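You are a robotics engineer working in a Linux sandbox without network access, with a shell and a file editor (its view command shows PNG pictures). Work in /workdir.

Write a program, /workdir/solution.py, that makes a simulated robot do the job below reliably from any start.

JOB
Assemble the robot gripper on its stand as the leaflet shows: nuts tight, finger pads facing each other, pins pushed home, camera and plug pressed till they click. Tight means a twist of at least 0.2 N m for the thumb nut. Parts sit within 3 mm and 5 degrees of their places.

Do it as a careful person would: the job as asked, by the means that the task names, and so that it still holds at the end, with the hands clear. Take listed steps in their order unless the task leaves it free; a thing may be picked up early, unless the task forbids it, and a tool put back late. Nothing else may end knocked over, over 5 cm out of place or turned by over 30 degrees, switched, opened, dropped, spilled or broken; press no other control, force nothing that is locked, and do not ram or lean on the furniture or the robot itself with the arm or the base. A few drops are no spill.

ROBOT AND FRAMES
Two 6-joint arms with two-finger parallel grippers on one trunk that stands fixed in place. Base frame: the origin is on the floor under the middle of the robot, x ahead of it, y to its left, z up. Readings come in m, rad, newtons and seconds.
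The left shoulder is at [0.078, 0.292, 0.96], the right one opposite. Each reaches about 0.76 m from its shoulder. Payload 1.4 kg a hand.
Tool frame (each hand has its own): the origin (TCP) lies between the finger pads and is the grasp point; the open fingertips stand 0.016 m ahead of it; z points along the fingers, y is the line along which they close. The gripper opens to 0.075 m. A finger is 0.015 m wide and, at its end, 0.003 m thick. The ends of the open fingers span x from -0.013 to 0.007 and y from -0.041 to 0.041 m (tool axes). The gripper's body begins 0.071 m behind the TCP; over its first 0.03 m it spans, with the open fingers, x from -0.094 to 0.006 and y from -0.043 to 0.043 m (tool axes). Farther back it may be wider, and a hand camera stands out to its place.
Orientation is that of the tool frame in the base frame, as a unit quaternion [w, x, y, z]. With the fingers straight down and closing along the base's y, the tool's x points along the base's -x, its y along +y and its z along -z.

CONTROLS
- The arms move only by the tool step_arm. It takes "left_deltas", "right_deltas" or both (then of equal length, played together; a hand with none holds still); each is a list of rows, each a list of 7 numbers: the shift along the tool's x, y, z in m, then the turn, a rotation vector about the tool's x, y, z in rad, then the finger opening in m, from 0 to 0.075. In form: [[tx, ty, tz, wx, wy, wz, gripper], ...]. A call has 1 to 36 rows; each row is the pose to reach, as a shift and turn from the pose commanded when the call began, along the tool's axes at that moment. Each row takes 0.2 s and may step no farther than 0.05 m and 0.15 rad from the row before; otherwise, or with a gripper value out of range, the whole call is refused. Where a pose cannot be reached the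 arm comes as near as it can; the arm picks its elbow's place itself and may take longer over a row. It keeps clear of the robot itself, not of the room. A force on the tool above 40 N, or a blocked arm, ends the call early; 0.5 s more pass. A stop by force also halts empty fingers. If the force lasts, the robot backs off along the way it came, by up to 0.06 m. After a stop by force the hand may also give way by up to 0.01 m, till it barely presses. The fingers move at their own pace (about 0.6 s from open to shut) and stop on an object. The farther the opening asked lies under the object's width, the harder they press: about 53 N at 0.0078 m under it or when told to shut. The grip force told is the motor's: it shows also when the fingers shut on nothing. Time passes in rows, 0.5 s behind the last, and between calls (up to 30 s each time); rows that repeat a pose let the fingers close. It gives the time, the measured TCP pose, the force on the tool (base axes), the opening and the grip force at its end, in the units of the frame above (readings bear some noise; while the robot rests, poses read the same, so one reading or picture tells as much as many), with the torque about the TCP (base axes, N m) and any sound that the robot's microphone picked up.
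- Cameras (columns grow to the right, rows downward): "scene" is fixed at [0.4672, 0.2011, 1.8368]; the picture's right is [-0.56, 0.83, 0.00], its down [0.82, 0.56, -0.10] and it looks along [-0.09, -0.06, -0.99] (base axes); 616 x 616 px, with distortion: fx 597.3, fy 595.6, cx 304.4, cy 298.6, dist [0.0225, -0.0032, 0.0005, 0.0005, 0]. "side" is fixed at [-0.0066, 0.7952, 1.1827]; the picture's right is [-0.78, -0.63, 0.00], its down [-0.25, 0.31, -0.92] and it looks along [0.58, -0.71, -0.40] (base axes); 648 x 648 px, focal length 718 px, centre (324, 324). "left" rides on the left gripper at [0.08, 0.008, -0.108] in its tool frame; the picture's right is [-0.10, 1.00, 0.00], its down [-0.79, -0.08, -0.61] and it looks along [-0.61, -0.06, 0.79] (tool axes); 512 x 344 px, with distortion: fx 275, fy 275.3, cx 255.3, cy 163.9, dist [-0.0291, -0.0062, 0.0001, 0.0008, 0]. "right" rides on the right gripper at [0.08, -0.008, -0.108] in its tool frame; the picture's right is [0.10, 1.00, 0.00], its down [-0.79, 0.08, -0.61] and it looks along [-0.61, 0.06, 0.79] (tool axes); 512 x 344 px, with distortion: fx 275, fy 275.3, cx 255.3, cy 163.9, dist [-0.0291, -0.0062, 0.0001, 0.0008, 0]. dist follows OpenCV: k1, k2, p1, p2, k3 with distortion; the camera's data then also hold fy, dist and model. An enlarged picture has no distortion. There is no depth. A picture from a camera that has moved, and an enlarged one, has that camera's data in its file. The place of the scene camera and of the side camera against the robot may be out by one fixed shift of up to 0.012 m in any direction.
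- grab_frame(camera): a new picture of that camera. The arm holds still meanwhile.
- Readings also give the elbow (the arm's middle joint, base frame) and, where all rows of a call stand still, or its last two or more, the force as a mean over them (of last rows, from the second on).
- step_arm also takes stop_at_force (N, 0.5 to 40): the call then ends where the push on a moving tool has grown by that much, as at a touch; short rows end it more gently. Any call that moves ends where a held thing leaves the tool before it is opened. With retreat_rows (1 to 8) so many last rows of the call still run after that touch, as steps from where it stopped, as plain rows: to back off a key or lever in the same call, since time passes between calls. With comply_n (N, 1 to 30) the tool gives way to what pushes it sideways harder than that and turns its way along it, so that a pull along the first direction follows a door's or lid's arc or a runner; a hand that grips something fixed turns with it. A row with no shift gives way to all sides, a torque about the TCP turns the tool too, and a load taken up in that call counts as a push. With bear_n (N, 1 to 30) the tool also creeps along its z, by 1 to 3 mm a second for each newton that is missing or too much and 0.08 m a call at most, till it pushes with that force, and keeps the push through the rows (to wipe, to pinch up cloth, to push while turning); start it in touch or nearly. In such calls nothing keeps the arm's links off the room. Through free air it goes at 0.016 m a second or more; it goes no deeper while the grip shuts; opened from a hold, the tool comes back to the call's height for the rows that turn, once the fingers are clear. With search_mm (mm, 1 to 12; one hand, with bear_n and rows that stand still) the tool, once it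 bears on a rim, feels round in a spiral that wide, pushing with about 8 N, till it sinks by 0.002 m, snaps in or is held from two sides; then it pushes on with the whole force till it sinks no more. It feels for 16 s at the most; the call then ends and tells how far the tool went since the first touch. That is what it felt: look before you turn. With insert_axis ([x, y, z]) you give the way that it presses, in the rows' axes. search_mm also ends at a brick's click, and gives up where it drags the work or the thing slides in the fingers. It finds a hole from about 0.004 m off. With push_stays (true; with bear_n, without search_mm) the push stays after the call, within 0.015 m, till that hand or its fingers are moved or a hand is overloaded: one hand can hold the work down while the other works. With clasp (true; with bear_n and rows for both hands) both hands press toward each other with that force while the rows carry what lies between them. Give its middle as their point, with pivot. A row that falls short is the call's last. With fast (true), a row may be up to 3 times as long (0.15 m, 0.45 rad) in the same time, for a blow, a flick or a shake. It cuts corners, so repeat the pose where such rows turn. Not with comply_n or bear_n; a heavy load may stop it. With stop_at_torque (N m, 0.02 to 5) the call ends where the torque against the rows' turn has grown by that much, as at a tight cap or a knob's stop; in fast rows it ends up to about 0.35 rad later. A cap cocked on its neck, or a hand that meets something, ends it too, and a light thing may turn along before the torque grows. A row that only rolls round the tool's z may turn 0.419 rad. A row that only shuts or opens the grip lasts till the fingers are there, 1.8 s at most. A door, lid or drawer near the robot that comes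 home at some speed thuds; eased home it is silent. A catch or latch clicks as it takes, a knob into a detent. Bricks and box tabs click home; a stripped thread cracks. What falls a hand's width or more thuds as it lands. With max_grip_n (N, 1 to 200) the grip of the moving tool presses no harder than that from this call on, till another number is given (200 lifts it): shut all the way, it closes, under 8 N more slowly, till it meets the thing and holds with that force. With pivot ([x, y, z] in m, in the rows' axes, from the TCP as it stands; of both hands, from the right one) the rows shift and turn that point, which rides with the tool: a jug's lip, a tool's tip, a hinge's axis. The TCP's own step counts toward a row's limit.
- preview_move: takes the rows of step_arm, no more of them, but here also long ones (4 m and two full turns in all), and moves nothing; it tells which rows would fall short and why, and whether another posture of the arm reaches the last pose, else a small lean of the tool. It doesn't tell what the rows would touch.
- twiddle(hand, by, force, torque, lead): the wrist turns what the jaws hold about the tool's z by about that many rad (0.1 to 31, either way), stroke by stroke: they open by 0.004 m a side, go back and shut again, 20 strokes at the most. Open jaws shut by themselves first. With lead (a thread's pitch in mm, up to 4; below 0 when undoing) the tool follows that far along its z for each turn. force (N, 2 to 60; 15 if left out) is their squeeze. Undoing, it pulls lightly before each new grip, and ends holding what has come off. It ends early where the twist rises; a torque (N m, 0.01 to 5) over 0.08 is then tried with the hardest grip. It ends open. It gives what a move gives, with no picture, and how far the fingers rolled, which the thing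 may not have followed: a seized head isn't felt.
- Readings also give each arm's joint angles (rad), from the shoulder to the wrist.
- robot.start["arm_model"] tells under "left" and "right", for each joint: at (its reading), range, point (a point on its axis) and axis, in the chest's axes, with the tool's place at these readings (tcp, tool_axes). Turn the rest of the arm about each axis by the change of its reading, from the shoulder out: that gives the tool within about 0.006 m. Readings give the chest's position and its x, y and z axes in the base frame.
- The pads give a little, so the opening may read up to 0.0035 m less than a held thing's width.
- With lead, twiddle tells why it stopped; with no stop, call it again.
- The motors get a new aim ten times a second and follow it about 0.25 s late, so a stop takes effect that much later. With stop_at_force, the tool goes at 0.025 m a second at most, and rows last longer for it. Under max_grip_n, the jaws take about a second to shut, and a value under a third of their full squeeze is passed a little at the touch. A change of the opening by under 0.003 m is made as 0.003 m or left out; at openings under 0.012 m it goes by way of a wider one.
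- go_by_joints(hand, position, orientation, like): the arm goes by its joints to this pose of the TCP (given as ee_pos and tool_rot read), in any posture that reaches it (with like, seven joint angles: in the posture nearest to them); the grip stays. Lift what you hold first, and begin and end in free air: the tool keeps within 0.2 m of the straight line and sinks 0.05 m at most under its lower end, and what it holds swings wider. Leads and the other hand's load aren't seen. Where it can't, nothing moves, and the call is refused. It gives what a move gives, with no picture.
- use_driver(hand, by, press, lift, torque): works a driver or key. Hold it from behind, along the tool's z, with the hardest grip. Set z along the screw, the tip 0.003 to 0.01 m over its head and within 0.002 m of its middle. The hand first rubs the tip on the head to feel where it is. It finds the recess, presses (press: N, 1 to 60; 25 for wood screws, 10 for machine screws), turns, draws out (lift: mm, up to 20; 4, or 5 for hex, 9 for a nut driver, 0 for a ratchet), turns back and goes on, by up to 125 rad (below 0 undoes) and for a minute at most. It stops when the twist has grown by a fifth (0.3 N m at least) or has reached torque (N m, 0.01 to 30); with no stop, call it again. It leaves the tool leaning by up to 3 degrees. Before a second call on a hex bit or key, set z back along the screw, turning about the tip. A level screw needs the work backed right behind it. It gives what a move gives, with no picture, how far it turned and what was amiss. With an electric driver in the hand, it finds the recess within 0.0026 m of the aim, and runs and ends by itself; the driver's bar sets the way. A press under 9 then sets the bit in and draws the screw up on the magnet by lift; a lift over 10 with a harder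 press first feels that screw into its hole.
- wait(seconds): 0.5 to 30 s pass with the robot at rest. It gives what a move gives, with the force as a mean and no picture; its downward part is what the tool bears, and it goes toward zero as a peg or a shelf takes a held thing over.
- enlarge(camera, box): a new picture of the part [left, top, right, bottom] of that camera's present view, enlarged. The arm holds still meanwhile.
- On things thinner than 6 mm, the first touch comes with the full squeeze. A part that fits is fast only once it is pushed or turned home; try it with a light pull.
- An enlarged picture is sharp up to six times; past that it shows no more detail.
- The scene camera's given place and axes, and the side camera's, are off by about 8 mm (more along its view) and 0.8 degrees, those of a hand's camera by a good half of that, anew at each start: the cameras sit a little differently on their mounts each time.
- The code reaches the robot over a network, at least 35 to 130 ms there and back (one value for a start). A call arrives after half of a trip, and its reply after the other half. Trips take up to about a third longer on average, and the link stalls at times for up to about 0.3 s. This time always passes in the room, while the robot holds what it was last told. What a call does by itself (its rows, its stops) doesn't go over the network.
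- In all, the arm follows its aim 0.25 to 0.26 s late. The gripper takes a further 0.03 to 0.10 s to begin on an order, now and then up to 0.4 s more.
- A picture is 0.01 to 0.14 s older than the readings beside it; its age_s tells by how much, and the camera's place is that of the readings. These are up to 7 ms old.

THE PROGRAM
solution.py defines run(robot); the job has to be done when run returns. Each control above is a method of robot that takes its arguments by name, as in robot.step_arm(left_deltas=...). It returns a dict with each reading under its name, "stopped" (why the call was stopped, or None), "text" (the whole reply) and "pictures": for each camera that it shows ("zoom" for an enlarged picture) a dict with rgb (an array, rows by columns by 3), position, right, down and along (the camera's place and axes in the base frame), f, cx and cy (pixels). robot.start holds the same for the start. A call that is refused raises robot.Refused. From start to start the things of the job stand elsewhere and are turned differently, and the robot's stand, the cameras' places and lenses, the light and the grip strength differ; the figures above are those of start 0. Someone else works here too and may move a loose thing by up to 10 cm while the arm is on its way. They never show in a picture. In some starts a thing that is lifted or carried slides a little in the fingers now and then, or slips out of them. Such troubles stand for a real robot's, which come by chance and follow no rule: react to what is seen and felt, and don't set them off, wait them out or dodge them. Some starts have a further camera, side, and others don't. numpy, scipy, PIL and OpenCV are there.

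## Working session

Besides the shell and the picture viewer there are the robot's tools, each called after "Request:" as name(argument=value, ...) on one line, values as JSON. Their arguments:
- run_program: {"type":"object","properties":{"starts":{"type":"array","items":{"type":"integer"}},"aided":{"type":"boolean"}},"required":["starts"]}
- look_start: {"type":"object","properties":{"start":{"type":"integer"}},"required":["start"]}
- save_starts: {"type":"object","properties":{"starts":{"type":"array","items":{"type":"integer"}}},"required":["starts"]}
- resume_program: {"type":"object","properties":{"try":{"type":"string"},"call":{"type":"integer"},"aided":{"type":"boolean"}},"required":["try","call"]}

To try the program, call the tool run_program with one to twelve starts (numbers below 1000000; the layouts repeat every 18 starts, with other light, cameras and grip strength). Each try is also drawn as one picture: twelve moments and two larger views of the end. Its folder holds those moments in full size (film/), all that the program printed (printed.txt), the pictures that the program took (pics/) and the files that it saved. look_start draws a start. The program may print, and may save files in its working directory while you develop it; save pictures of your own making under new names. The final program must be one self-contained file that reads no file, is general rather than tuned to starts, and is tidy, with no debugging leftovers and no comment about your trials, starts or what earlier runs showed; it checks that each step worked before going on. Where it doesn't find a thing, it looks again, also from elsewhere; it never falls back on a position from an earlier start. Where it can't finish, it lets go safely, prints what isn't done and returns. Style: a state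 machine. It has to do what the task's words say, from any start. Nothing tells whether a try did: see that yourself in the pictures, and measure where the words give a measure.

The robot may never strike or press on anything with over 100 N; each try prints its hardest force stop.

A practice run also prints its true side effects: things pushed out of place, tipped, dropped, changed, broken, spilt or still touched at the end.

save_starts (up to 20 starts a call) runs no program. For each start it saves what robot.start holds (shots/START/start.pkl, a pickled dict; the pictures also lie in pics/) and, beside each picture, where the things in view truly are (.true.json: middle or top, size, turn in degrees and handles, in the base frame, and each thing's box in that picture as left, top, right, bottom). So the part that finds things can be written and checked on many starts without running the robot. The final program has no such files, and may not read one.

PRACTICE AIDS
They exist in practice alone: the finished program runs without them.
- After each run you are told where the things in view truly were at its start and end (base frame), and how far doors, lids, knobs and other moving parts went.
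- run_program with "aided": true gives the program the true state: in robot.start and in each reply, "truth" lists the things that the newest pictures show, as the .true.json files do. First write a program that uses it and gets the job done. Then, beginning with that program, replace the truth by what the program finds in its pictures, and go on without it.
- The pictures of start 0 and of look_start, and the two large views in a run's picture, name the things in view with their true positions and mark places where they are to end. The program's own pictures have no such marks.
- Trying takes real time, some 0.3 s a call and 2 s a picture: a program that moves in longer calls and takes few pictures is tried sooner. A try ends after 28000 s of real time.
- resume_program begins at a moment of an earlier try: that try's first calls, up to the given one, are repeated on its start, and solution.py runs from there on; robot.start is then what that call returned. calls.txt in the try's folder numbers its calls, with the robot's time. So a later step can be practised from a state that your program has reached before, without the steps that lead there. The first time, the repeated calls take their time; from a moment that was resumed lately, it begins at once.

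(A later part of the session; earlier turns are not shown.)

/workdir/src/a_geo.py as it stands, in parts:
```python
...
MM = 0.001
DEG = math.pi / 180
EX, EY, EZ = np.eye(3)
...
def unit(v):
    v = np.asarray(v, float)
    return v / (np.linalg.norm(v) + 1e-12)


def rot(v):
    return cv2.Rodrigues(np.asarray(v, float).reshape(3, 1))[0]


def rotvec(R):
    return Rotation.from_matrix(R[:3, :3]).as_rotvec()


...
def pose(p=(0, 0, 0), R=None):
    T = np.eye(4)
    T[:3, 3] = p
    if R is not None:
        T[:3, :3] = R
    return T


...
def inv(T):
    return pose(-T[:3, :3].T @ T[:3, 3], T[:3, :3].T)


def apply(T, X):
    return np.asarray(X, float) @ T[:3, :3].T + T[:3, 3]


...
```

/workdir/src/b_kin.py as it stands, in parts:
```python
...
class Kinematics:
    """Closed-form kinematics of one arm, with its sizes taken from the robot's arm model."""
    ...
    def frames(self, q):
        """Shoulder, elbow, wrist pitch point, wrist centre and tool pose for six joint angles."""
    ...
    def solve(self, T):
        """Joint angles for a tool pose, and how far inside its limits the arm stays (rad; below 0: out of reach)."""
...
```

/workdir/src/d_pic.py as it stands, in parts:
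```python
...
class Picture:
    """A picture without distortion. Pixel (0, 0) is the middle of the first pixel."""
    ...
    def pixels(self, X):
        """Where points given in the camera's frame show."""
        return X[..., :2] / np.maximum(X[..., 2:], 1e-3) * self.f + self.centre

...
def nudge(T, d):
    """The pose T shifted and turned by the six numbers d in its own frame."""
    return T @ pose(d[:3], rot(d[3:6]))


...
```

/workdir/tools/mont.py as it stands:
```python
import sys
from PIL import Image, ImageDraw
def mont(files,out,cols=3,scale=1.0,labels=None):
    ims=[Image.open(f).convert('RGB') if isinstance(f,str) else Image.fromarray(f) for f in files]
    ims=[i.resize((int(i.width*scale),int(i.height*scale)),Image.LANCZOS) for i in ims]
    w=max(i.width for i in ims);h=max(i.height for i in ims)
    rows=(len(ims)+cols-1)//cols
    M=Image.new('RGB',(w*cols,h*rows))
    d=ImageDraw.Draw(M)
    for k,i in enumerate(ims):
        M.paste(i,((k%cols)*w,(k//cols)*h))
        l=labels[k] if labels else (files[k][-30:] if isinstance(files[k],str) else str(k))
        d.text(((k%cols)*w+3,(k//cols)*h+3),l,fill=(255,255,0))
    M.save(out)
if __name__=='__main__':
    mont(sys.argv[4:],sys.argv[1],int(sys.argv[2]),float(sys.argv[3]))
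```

View /workdir/v/a.png

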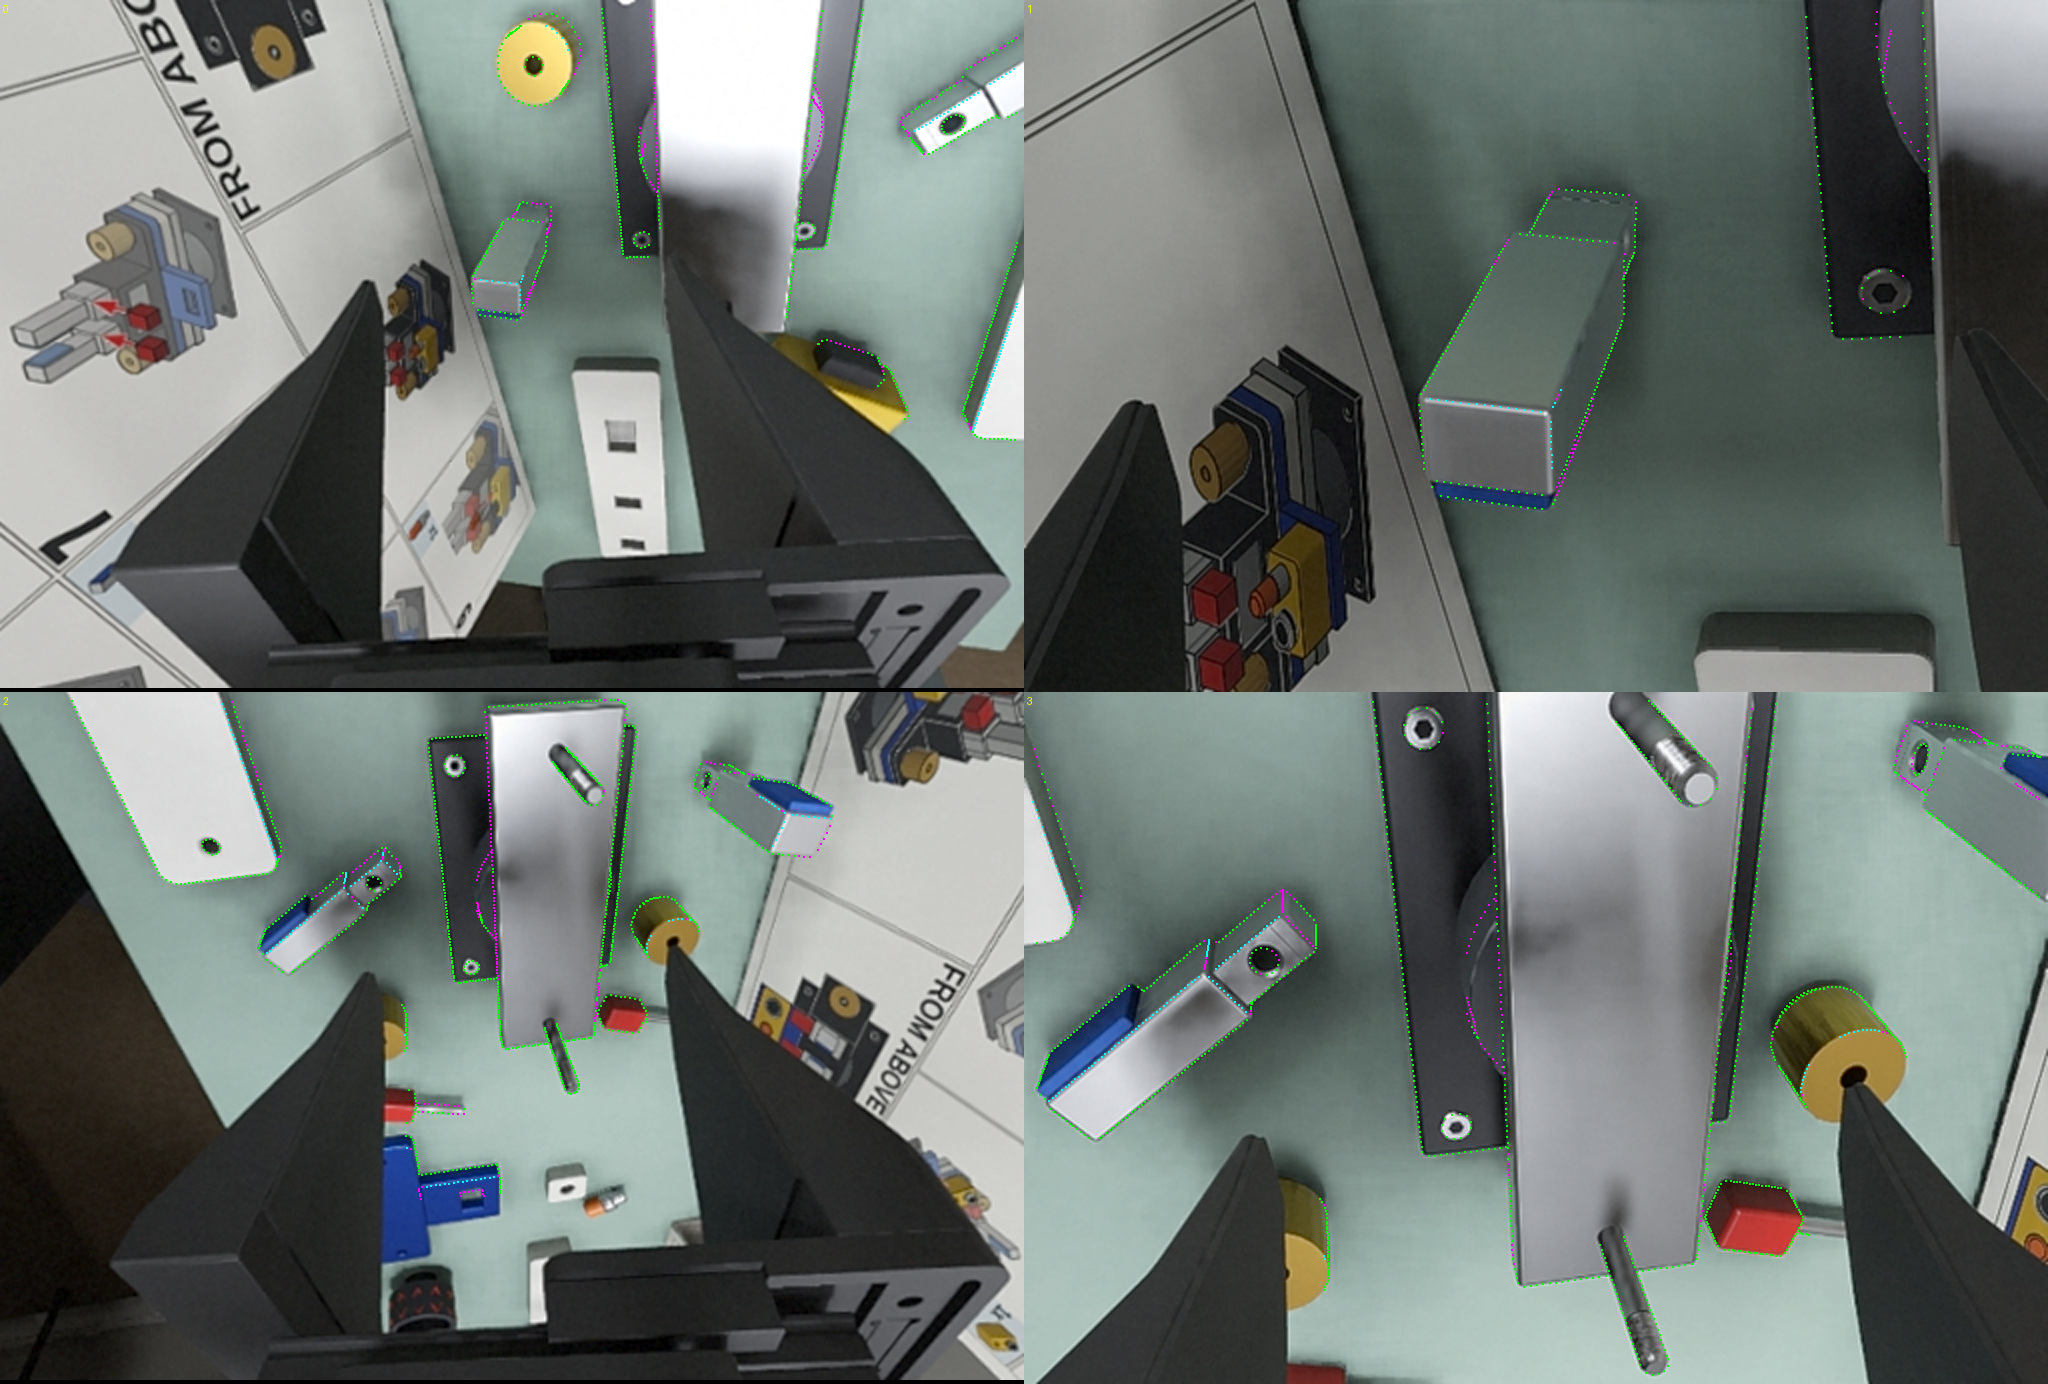

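```bash
cd /workdir && export OMP_NUM_THREADS=1 OPENBLAS_NUM_THREADS=1; cat > tools/cal3.py <<'E'
exec(open('tools/dev.py').read())
from scipy.optimize import least_squares
D,objs,op,V=pickle.load(open('v/ba6.pkl','rb'))
d=pickle.load(open('shots/5/start.pkl','rb'))
def rpose(r,h):
    q=r[h+'_tool_rot']; return pose(r[h+'_ee_pos'],Rotation.from_quat([*q[1:],q[0]]).as_matrix())
for h in('left','right'):
    K=Kinematics(d['arm_model'][h],np.array([0,0,0.96]))
    W=[v for v in V if v[0]==h and v[5]>0.5]
    X0=np.mean([inv(rpose(v[4],h))@v[2] for v in W],0);U,_,Vt=np.linalg.svd(X0[:3,:3]);X0[:3,:3]=U@Vt
    print(X0.round(5).tolist())
    Q=np.array([K.solve(v[2]@inv(X0))[0] for v in W])
    SG=np.sign(np.diff(Q,axis=0,prepend=Q[:1]))*np.minimum(np.abs(np.diff(Q,axis=0,prepend=Q[:1]))/0.01,1)
    def res(x,mode):
        out=[]
        for q,v,sg in zip(Q,W,SG):
            dq=x[:6].copy()
            f=K.frames(q)
            if 'g' in mode:
                r=lambda p:np.hypot(*(p-K.foot)[:2])
                dq[1]+=x[12]*(r(f[2])-0.4)+x[13]*(r(f[1])-0.15); dq[2]+=x[14]*(r(f[3])-r(f[1])-0.25); dq[3]+=x[15]*(r(f[3])-r(f[2]))
            if 'l' in mode: dq+=x[16:22]*(q-np.mean(Q,0))
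            if 'b' in mode: dq+=x[22:28]*sg
            if 'q' in mode: dq+=x[34:40]*(q-np.mean(Q,0))**2
            T=nudge(K.frames(q+dq)[-1]@X0,x[6:12])
            if 'w' in mode: T=pose(x[28:31],rot(x[31:34]))@T
            E=inv(T@inv(X0))@v[1]@inv(X0)
            E=inv(pose([0,0,.05]))@E@pose([0,0,.05]); out.append(np.r_[E[:3,3]/MM,rotvec(E)/DEG*2])
        return np.r_[np.ravel(out),x[:6]*2,x[6:9]*50,x[9:12]*30,x[12:]*1]
    for mode in('','w','g','l','b','gb','glb','glbw','glbq'):
        s=least_squares(res,np.zeros(40),args=(mode,))
        R=s.fun[:6*len(W)].reshape(-1,6)/[1,1,1,2,2,2];x=s.x
        print(h,mode,'rms',R.std(0),'dq',(x[:6]/DEG).round(2),'mount',(x[6:9]/MM).round(1),(x[9:12]/DEG).round(2),x[12:16] if 'g' in mode else '',x[16:22] if 'l' in mode else '',x[22:28]/DEG if 'b' in mode else '',x[28:34] if 'w' in mode else '')
        if mode=='g' and h=='left': print(np.hstack([R,np.array(Q)]).round(2)[24:54])
E
python3 tools/cal3.py
```

```text
[[-0.09713, -0.78767, -0.60839, 0.07984], [0.99527, -0.07687, -0.05938, 0.00776], [1e-05, -0.61128, 0.79142, -0.10798], [0.0, 0.0, 0.0, 1.0]]
left  rms [0.803 0.706 0.472 0.118 0.153 0.152] dq [ 0.27  0.62 -0.25  0.06  1.87  1.61] mount [-2.7  0.   0.5] [-0.1   0.03  0.08]    
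left w rms [0.652 0.545 0.32  0.075 0.093 0.129] dq [0.02 1.47 0.02 0.08 1.44 1.84] mount [-2.6 -0.2  0.7] [-0.14  0.03  0.08]    [ 0.02   0.001 -0.002 -0.    -0.021 -0.007]
left g rms [0.777 0.719 0.443 0.114 0.152 0.152] dq [ 0.28  0.6  -0.23  0.06  1.87  1.61] mount [-2.7  0.   0.5] [-0.11  0.03  0.09] [-0.012  0.004  0.041  0.003]   
[[-0.76  1.23 -0.25 -0.11 -0.09 -0.25  0.48  0.88  1.09  1.17  1.56  0.01]
 [-0.95 -1.11 -0.22 -0.04 -0.08 -0.    0.47  0.89  1.06  1.2   1.56  0.  ]
 [-0.8  -0.07 -0.3  -0.01 -0.07 -0.12  0.47  0.91  1.02  1.21  1.57  0.  ]
 [-0.32  1.17  0.09 -0.05  0.02 -0.27  0.48  0.9   1.08  1.18  1.58  0.  ]
 [-0.31  0.81  0.22 -0.11  0.09 -0.14  0.48  0.9   1.01  1.22  1.56 -0.01]
 [-0.37 -0.2  -0.18 -0.11  0.02  0.03  0.47  0.94  1.    1.21  1.56  0.  ]
 [ 0.27 -0.42 -0.   -0.03  0.02  0.07  0.47  0.49  1.74  0.66  1.56  0.01]
 [ 0.29  0.29 -0.22 -0.02  0.01 -0.03  0.47  0.48  1.75  0.65  1.56  0.  ]
 [ 0.41  0.41 -0.12 -0.03  0.03 -0.09  0.47  0.48  1.75  0.67  1.57  0.  ]
 [ 0.2   1.3   0.   -0.13  0.01 -0.09  0.48  0.47  1.75  0.65  1.57  0.02]
 [ 0.24  1.23 -0.12 -0.15 -0.   -0.1   0.49  0.47  1.76  0.63  1.56  0.01]
 [ 0.32 -0.95 -0.38  0.06  0.01  0.15  0.48  0.44  1.82  0.63  1.6  -0.04]
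 [ 0.16 -0.48  0.04  0.08 -0.07  0.3   0.47  0.1   2.32  0.21  1.57 -0.01]
 [ 0.18  0.05  0.12  0.07 -0.07  0.22  0.47  0.09  2.32  0.21  1.57 -0.  ]
 [ 0.13  0.26  0.11  0.05 -0.07  0.24  0.47  0.09  2.33  0.21  1.57 -0.  ]
 [-0.14 -0.43 -0.28  0.1  -0.09  0.24  0.43  0.11  2.31  0.21  1.53 -0.05]
 [ 0.17  1.08  0.23  0.03 -0.07  0.07  0.44  0.05  2.35  0.22  1.54 -0.02]
 [-0.17 -0.39  0.12  0.14 -0.1   0.21  0.41  0.11  2.32  0.2   1.53 -0.09]
 [ 0.95  0.69  0.14 -0.05  0.12 -0.18  0.49  0.59  1.57  0.8   1.57 -1.02]
 [ 0.68  0.52 -0.01 -0.03  0.08 -0.13  0.5   0.6   1.56  0.8   1.58 -1.02]
 [ 0.93  0.59  0.13 -0.02  0.14 -0.16  0.5   0.6   1.56  0.81  1.57 -1.02]
 [ 0.44  0.52 -0.31 -0.    0.11 -0.08  0.5   0.63  1.54  0.81  1.58 -1.02]
 [-1.07 -0.48  0.25 -0.02  0.07  0.11  0.49  0.62  1.53  0.81  1.58 -1.03]
 [-1.08 -0.53  0.06  0.02  0.09  0.15  0.49  0.68  1.44  0.87  1.59 -1.01]
 [ 0.26 -0.34  0.82  0.04  0.08 -0.15  0.5   0.6   1.6   0.79  1.58 -1.7 ]
 [ 0.77 -0.54  1.01  0.05  0.14 -0.22  0.51  0.57  1.63  0.77  1.57 -1.71]
 [ 0.55 -0.31  0.4   0.04  0.12 -0.15  0.51  0.57  1.61  0.77  1.57 -1.71]
 [-1.31 -0.1   0.9   0.04  0.11  0.06  0.48  0.56  1.65  0.76  1.56 -1.74]
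 [ 1.05 -0.39  0.5   0.    0.04 -0.22  0.49  0.6   1.56  0.81  1.56 -1.73]
 [-1.35  0.09  0.29 -0.03 -0.03 -0.02  0.48  0.62  1.54  0.83  1.61 -1.76]]
left l rms [0.676 0.594 0.442 0.114 0.153 0.173] dq [ 0.29  0.59 -0.28  0.14  1.88  1.62] mount [-2.7 -0.1  0.8] [-0.1   0.02  0.08]  [-0.01  -0.002 -0.001 -0.003 -0.013 -0.   ]  
left b rms [0.611 0.505 0.456 0.118 0.15  0.134] dq [ 0.25  0.64 -0.25  0.06  1.86  1.61] mount [-2.7  0.1  0.4] [-0.1   0.03  0.09]   [-0.125 -0.018  0.005  0.001 -0.051 -0.04 ] 
left gb rms [0.583 0.517 0.425 0.113 0.148 0.134] dq [ 0.25  0.61 -0.22  0.05  1.85  1.61] mount [-2.7  0.1  0.5] [-0.11  0.04  0.09] [-0.015  0.008  0.047  0.003]  [-0.125 -0.013  0.011  0.006 -0.051 -0.045] 
left glb rms [0.506 0.459 0.411 0.111 0.14  0.153] dq [ 0.28  0.28 -0.35  0.49  1.87  1.63] mount [-2.7 -1.4  2.6] [-0.09  0.04  0.09] [-0.     0.074  0.094  0.031] [-0.006 -0.009  0.006 -0.001 -0.044 -0.   ] [-0.106 -0.015  0.006  0.004 -0.011 -0.017] 
left glbw rms [0.468 0.387 0.28  0.062 0.07  0.088] dq [ 0.    1.04 -0.06  0.58  1.41  1.79] mount [-2.6 -2.   3.2] [-0.13  0.04  0.09] [0.022 0.078 0.069 0.085] [ 0.005 -0.011  0.006 -0.    -0.05  -0.001] [-0.107 -0.014  0.005 -0.006  0.    -0.006] [ 0.021  0.    -0.002 -0.001 -0.022 -0.006]
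left glbq rms [0.486 0.457 0.404 0.11  0.139 0.151] dq [ 0.28  0.2  -0.3   0.34  1.87  1.6 ] mount [-2.7 -1.2  2.3] [-0.1   0.04  0.09] [-0.017  0.357  0.078  0.112] [-0.006 -0.066  0.008  0.005 -0.047 -0.   ] [-0.104 -0.016  0.004  0.002 -0.007 -0.024] 
[[0.09713, -0.78741, -0.60873, 0.07985], [0.99527, 0.07624, 0.0602, -0.00774], [-0.001, -0.6117, 0.79109, -0.10806], [0.0, 0.0, 0.0, 1.0]]
right  rms [3.368 2.138 1.853 0.919 0.661 0.309] dq [ 1.27 -1.01  1.76 -2.73  1.75  5.23] mount [ 4.9 -0.5 -5.6] [-0.43 -0.21 -0.25]    
right w rms [0.961 0.786 0.352 0.086 0.102 0.109] dq [-0.01  2.6  -1.4  -3.06  0.52  4.52] mount [ 3.9  2.  -6.3] [-0.01  0.02 -0.05]    [ 0.01  -0.001 -0.001  0.002 -0.029  0.002]
right g rms [2.427 1.452 1.15  0.611 0.548 0.319] dq [ 1.3  -3.81  3.39 -2.89  1.75  5.24] mount [ 4.6 -5.8  2.2] [-0.19 -0.1  -0.16] [-0.115  0.32   0.043  0.152]   
right l rms [1.886 1.263 0.987 0.66  0.627 0.273] dq [ 1.24 -1.88  3.3  -3.95  1.71  5.18] mount [ 4.6 -0.2 -4.8] [-0.24 -0.09 -0.15]  [ 0.019  0.005 -0.011  0.006  0.052  0.   ]  
right b rms [3.343 2.114 1.844 0.919 0.659 0.3  ] dq [ 1.26 -1.    1.76 -2.74  1.74  5.22] mount [ 5.  -0.4 -5.6] [-0.43 -0.21 -0.25]   [-0.077  0.04   0.048  0.074 -0.019 -0.067] 
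right gb rms [2.395 1.443 1.132 0.614 0.549 0.306] dq [ 1.29 -3.77  3.39 -2.9   1.74  5.24] mount [ 4.6 -5.7  2.1] [-0.18 -0.1  -0.16] [-0.114  0.316  0.048  0.141]  [-0.077 -0.001  0.024  0.066 -0.051  0.016] 
right glb rms [1.139 1.017 1.162 0.526 0.759 0.255] dq [ 1.26 -2.95  3.89 -5.28  1.75  5.19] mount [ 4.3 -2.1 -1.6] [-0.18 -0.02 -0.09] [-0.153  0.225 -0.079  0.926] [ 0.02   0.012 -0.002  0.046 -0.009  0.   ] [-0.105 -0.012 -0.006 -0.01  -0.042  0.029] 
right glbw rms [0.555 0.463 0.294 0.055 0.067 0.079] dq [ 0.01  2.23 -1.51 -3.6   0.45  4.53] mount [ 3.9 -0.  -3.5] [-0.05  0.03 -0.05] [ 0.033 -0.058 -0.073  0.49 ] [-0.005  0.016  0.012  0.024  0.018 -0.   ] [-0.113 -0.008 -0.01  -0.022 -0.046 -0.003] [ 0.004 -0.008 -0.    -0.004 -0.024  0.001]
right glbq rms [0.929 0.95  0.995 0.263 0.496 0.252] dq [ 1.3  -1.18  4.2  -2.19  1.72  5.19] mount [ 4.6 -4.3  2.1] [-0.07 -0.07 -0.14] [ 0.045 -0.998  0.286 -1.319] [ 0.007  0.149 -0.059 -0.086 -0.036  0.001] [-0.099 -0.003  0.023 -0.011 -0.03   0.015] 
```

```bash
cd /workdir && export OMP_NUM_THREADS=1 OPENBLAS_NUM_THREADS=1; cat > tools/carve.py <<'E'
exec(open('tools/dev.py').read())
D,objs,op,V=pickle.load(open('v/ba6.pkl','rb'))
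d=pickle.load(open('shots/5/start.pkl','rb'))
def rpose(r,h):
    q=r[h+'_tool_rot']; return pose(r[h+'_ee_pos'],Rotation.from_quat([*q[1:],q[0]]).as_matrix())
K=Kinematics(d['arm_model']['left'],np.array([0,0,0.96]))
Z=pickle.load(open('runs/007_start5/z.pkl','rb'))
ims=[]
for i,z in enumerate(Z):
    if z[0]!='scene' or i//3 not in (0,1,3,5,6): continue
    if z[1]=='ext' and i//3 in(1,6): continue
    q=K.solve(rpose(z[4],'left'))[0]
    T=pose([0.0202,0.001,-0.002],rot([0,-0.021,-0.007]))@K.frames(q+np.array([0.02,1.47,0.02,0.08,1.44,1.84])*DEG)[-1]
    pic=Picture(z[3],'scene');M=inv(V[0][1])@T
    im=(255*(pic.raw/255.)**0.5).astype(np.uint8).copy()
    v=inv(M)[:3,3];print(i,z[1],unit(v))
    ax=EX if abs(v[1])>abs(v[0]) else EY
    st=0.02 if z[1]=='ext' else 0.01
    for a in np.arange(-0.12,0.121,st):
        for zz in np.arange(-0.28,0.021,st):
            u=pic.pixels(apply(M,ax*a+EZ*zz)).round().astype(int)
            c=(255,0,0) if abs(a)<1e-6 or abs(zz)<1e-6 else (255,255,0) if abs(round(a/.05)*.05-a)<1e-6 or abs(round(zz/.05)*.05-zz)<1e-6 else (0,255,255)
            cv2.circle(im,tuple(int(k) for k in u),1,c,-1)
    u=pic.pixels(apply(M,ax*0.03)).round().astype(int);cv2.putText(im,'+x' if ax is EX else '+y',tuple(int(k) for k in u),0,0.5,(255,0,0))
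    ims.append(im)
mont(ims,'v/a.png',4,0.83)
E
python3 tools/carve.py
```

```text
0 ext [-0.899  0.095 -0.428]
1 extz [-0.899  0.095 -0.428]
4 extz [-0.902  0.092 -0.423]
9 ext [-0.091 -0.905 -0.416]
10 extz [-0.091 -0.905 -0.416]
15 ext [ 0.104  0.904 -0.415]
16 extz [ 0.104  0.904 -0.415]
19 extz [ 0.096  0.905 -0.415]
```

View /workdir/v/a.png

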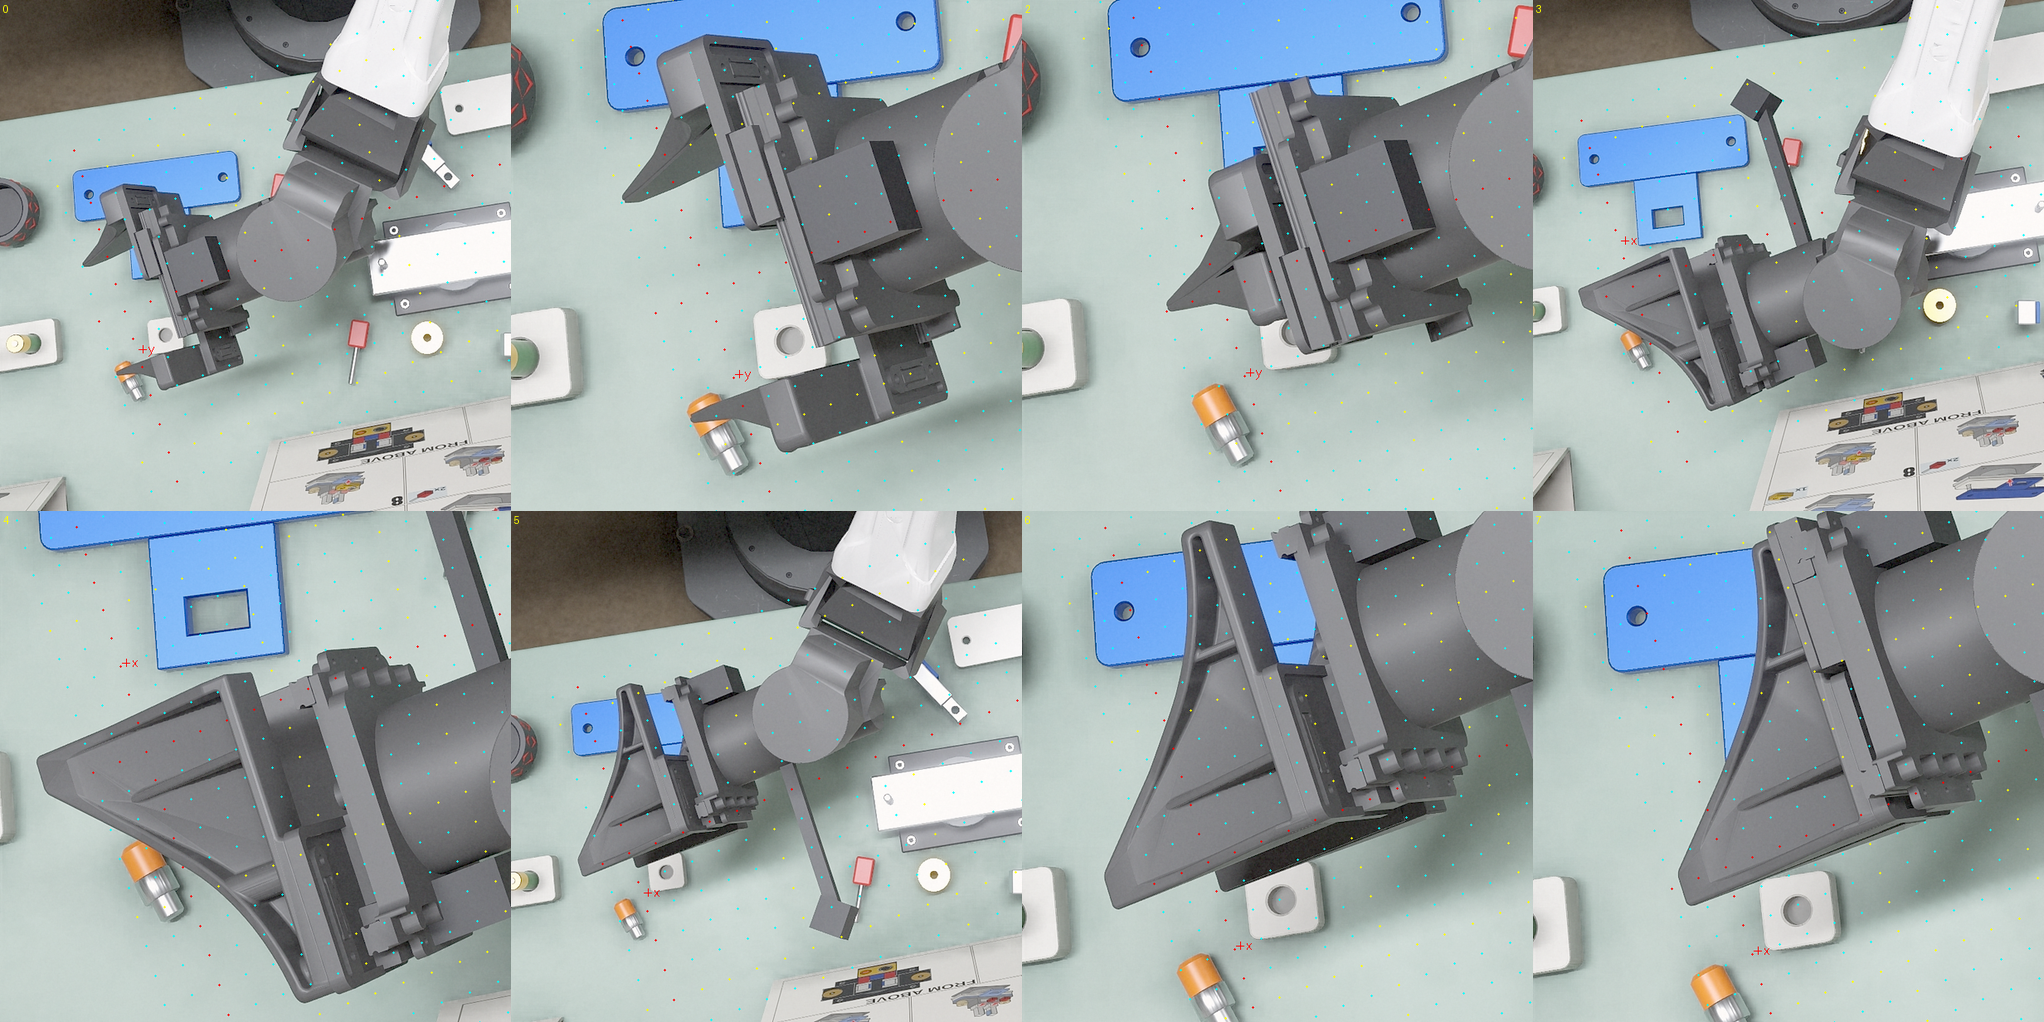

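```bash
cd /workdir; ls; ls src tools v | head -100; cat src/a_geo.py src/b_kin.py
```

```text
pics
runs
shots
solution.py
src
start0
tools
v
src:
a_geo.py
b_kin.py
c_model.py
d_pic.py

tools:
ba.py
ba5.py
cal1.py
cal2.py
cal3.py
carve.py
dev.py
dims0.py
e1.py
e2.py
e3.py
explore_base.py
lay.py
mont.py
show_z.py
t_kin.py
t_kin2.py
t_over.py

v:
a.png
b.png
ba5.pkl
ba5_0.pkl
ba6.pkl
c.png
import math

import cv2
import numpy as np
from scipy.spatial.transform import Rotation

MM = 0.001
DEG = math.pi / 180
EX, EY, EZ = np.eye(3)


# ---------------------------------------------------------------- poses (4 x 4 matrices)

def unit(v):
    v = np.asarray(v, float)
    return v / (np.linalg.norm(v) + 1e-12)


def rot(v):
    return cv2.Rodrigues(np.asarray(v, float).reshape(3, 1))[0]


def rotvec(R):
    return Rotation.from_matrix(R[:3, :3]).as_rotvec()


def angle(R):
    return math.acos(min(1.0, max(-1.0, (R[0, 0] + R[1, 1] + R[2, 2] - 1) / 2)))


def pose(p=(0, 0, 0), R=None):
    T = np.eye(4)
    T[:3, 3] = p
    if R is not None:
        T[:3, :3] = R
    return T


def turned(v, about=(0, 0, 0)):
    """The motion that turns by the rotation vector v about a point."""
    R = rot(v)
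    return pose(np.asarray(about, float) - R @ np.asarray(about, float), R)


def inv(T):
    return pose(-T[:3, :3].T @ T[:3, 3], T[:3, :3].T)


def apply(T, X):
    return np.asarray(X, float) @ T[:3, :3].T + T[:3, 3]


def between(A, B, s):
    """The pose a share s of the way from A to B."""
    return pose(A[:3, 3] + s * (B[:3, 3] - A[:3, 3]), A[:3, :3] @ rot(s * rotvec(A[:3, :3].T @ B[:3, :3])))


def wrap(a):
    return (a + math.pi) % (2 * math.pi) - math.pi


def heading(v):
    return math.atan2(v[1], v[0])


def quat(T):
    x, y, z, w = Rotation.from_matrix(T[:3, :3]).as_quat()
    return [float(w), float(x), float(y), float(z)]


def hand_down(yaw, lean=(0, 0)):
    """Tool axes with the fingers down and the camera trailing the heading `yaw`, then leant by a level rotation vector."""
    return rot([lean[0], lean[1], 0]) @ rot(EZ * yaw) @ np.diag([-1.0, 1.0, -1.0])


# ---------------------------------------------------------------- kinematics

class Kinematics:
    """Closed-form kinematics of one arm, with its sizes taken from the robot's arm model."""

    JOINTS = [0, 1, 3, 4, 5, 6]

    def __init__(self, model, chest):
        P = np.array(model["point"]) + chest
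        A = np.array(model["axis"])
        at = np.array(model["at"])
        tool = np.array(model["tool_axes"]).T
        self.range = np.array(model["range"])[self.JOINTS]
        self.foot = P[0]
        self.side = float(np.sign(A[0][2]))
        self.shoulder = (np.hypot(*(P[1] - P[0])[:2]), P[1][2])
        self.upper = np.linalg.norm(P[3] - P[1])
        self.fore = np.linalg.norm(P[4] - P[3])
        out = np.array([math.cos(self.side * at[0]), math.sin(self.side * at[0]), 0])
        self.crook = at[1] + at[3] - math.atan2((P[4] - P[3]) @ out, (P[4] - P[3])[2])
        wrist = P[5] + A[5] * ((P[6] - P[5]) @ A[5])
        self.link = np.linalg.norm(wrist - P[4])
        self.reach = tool.T @ (np.array(model["tcp"]) + chest - wrist)

    def frames(self, q):
        """Shoulder, elbow, wrist pitch point, wrist centre and tool pose for six joint angles."""
        az = self.side * q[0]
        out = np.array([math.cos(az), math.sin(az), 0])
        across = np.array([-out[1], out[0], 0])

        def way(a):
            return out * math.sin(a) + EZ * math.cos(a)

        shoulder = np.array([*self.foot[:2], self.shoulder[1]]) + out * self.shoulder[0]
        elbow = shoulder + self.upper * way(q[1])
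        pitch = elbow + self.fore * way(q[1] + q[2] - self.crook)
        total = q[1] + q[2] + q[3]
        wrist = pitch + self.link * way(total)
        x = way(total + math.pi / 2)
        z = way(total) * math.sin(q[4]) + self.side * across * math.cos(q[4])
        y = np.cross(z, x)
        c, s = math.cos(self.side * q[5]), math.sin(self.side * q[5])
        R = np.stack([c * x + s * y, c * y - s * x, z], 1)
        return shoulder, elbow, pitch, wrist, pose(wrist + R @ self.reach, R)

    def solve(self, T):
        """Joint angles for a tool pose, and how far inside its limits the arm stays (rad; below 0: out of reach)."""
        R = T[:3, :3]
        wrist = T[:3, 3] - R @ self.reach
        dx, dy = wrist[0] - self.foot[0], wrist[1] - self.foot[1]
        az = math.atan2(dy, dx)
        c, s = math.cos(az), math.sin(az)
        zr, zt = R[0, 2] * c + R[1, 2] * s, -R[0, 2] * s + R[1, 2] * c
        total = math.atan2(zr, R[2, 2]) % (2 * math.pi)
        q4 = math.acos(max(-1.0, min(1.0, self.side * zt)))
        r = math.hypot(dx, dy) - self.shoulder[0] - self.link * math.sin(total)
        h = wrist[2] - self.shoulder[1] - self.link * math.cos(total)
        k = (r * r + h * h - self.upper ** 2 - self.fore ** 2) / (2 * self.upper * self.fore)
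        bend = math.acos(max(-1.0, min(1.0, k)))
        q1 = math.atan2(r, h) - math.atan2(self.fore * math.sin(bend), self.upper + self.fore * math.cos(bend))
        q2 = bend + self.crook
        x = np.array([c * math.cos(total), s * math.cos(total), -math.sin(total)])
        q5 = self.side * math.atan2(-(x @ R[:, 1]), x @ R[:, 0])
        q = np.array([self.side * az, q1, q2, total - q1 - q2, q4, q5])
        room = min((q - self.range[:, 0]).min(), (self.range[:, 1] - q).min(), bend - 0.2 if k < 1 else 0.8 - k)
        return q, room
```

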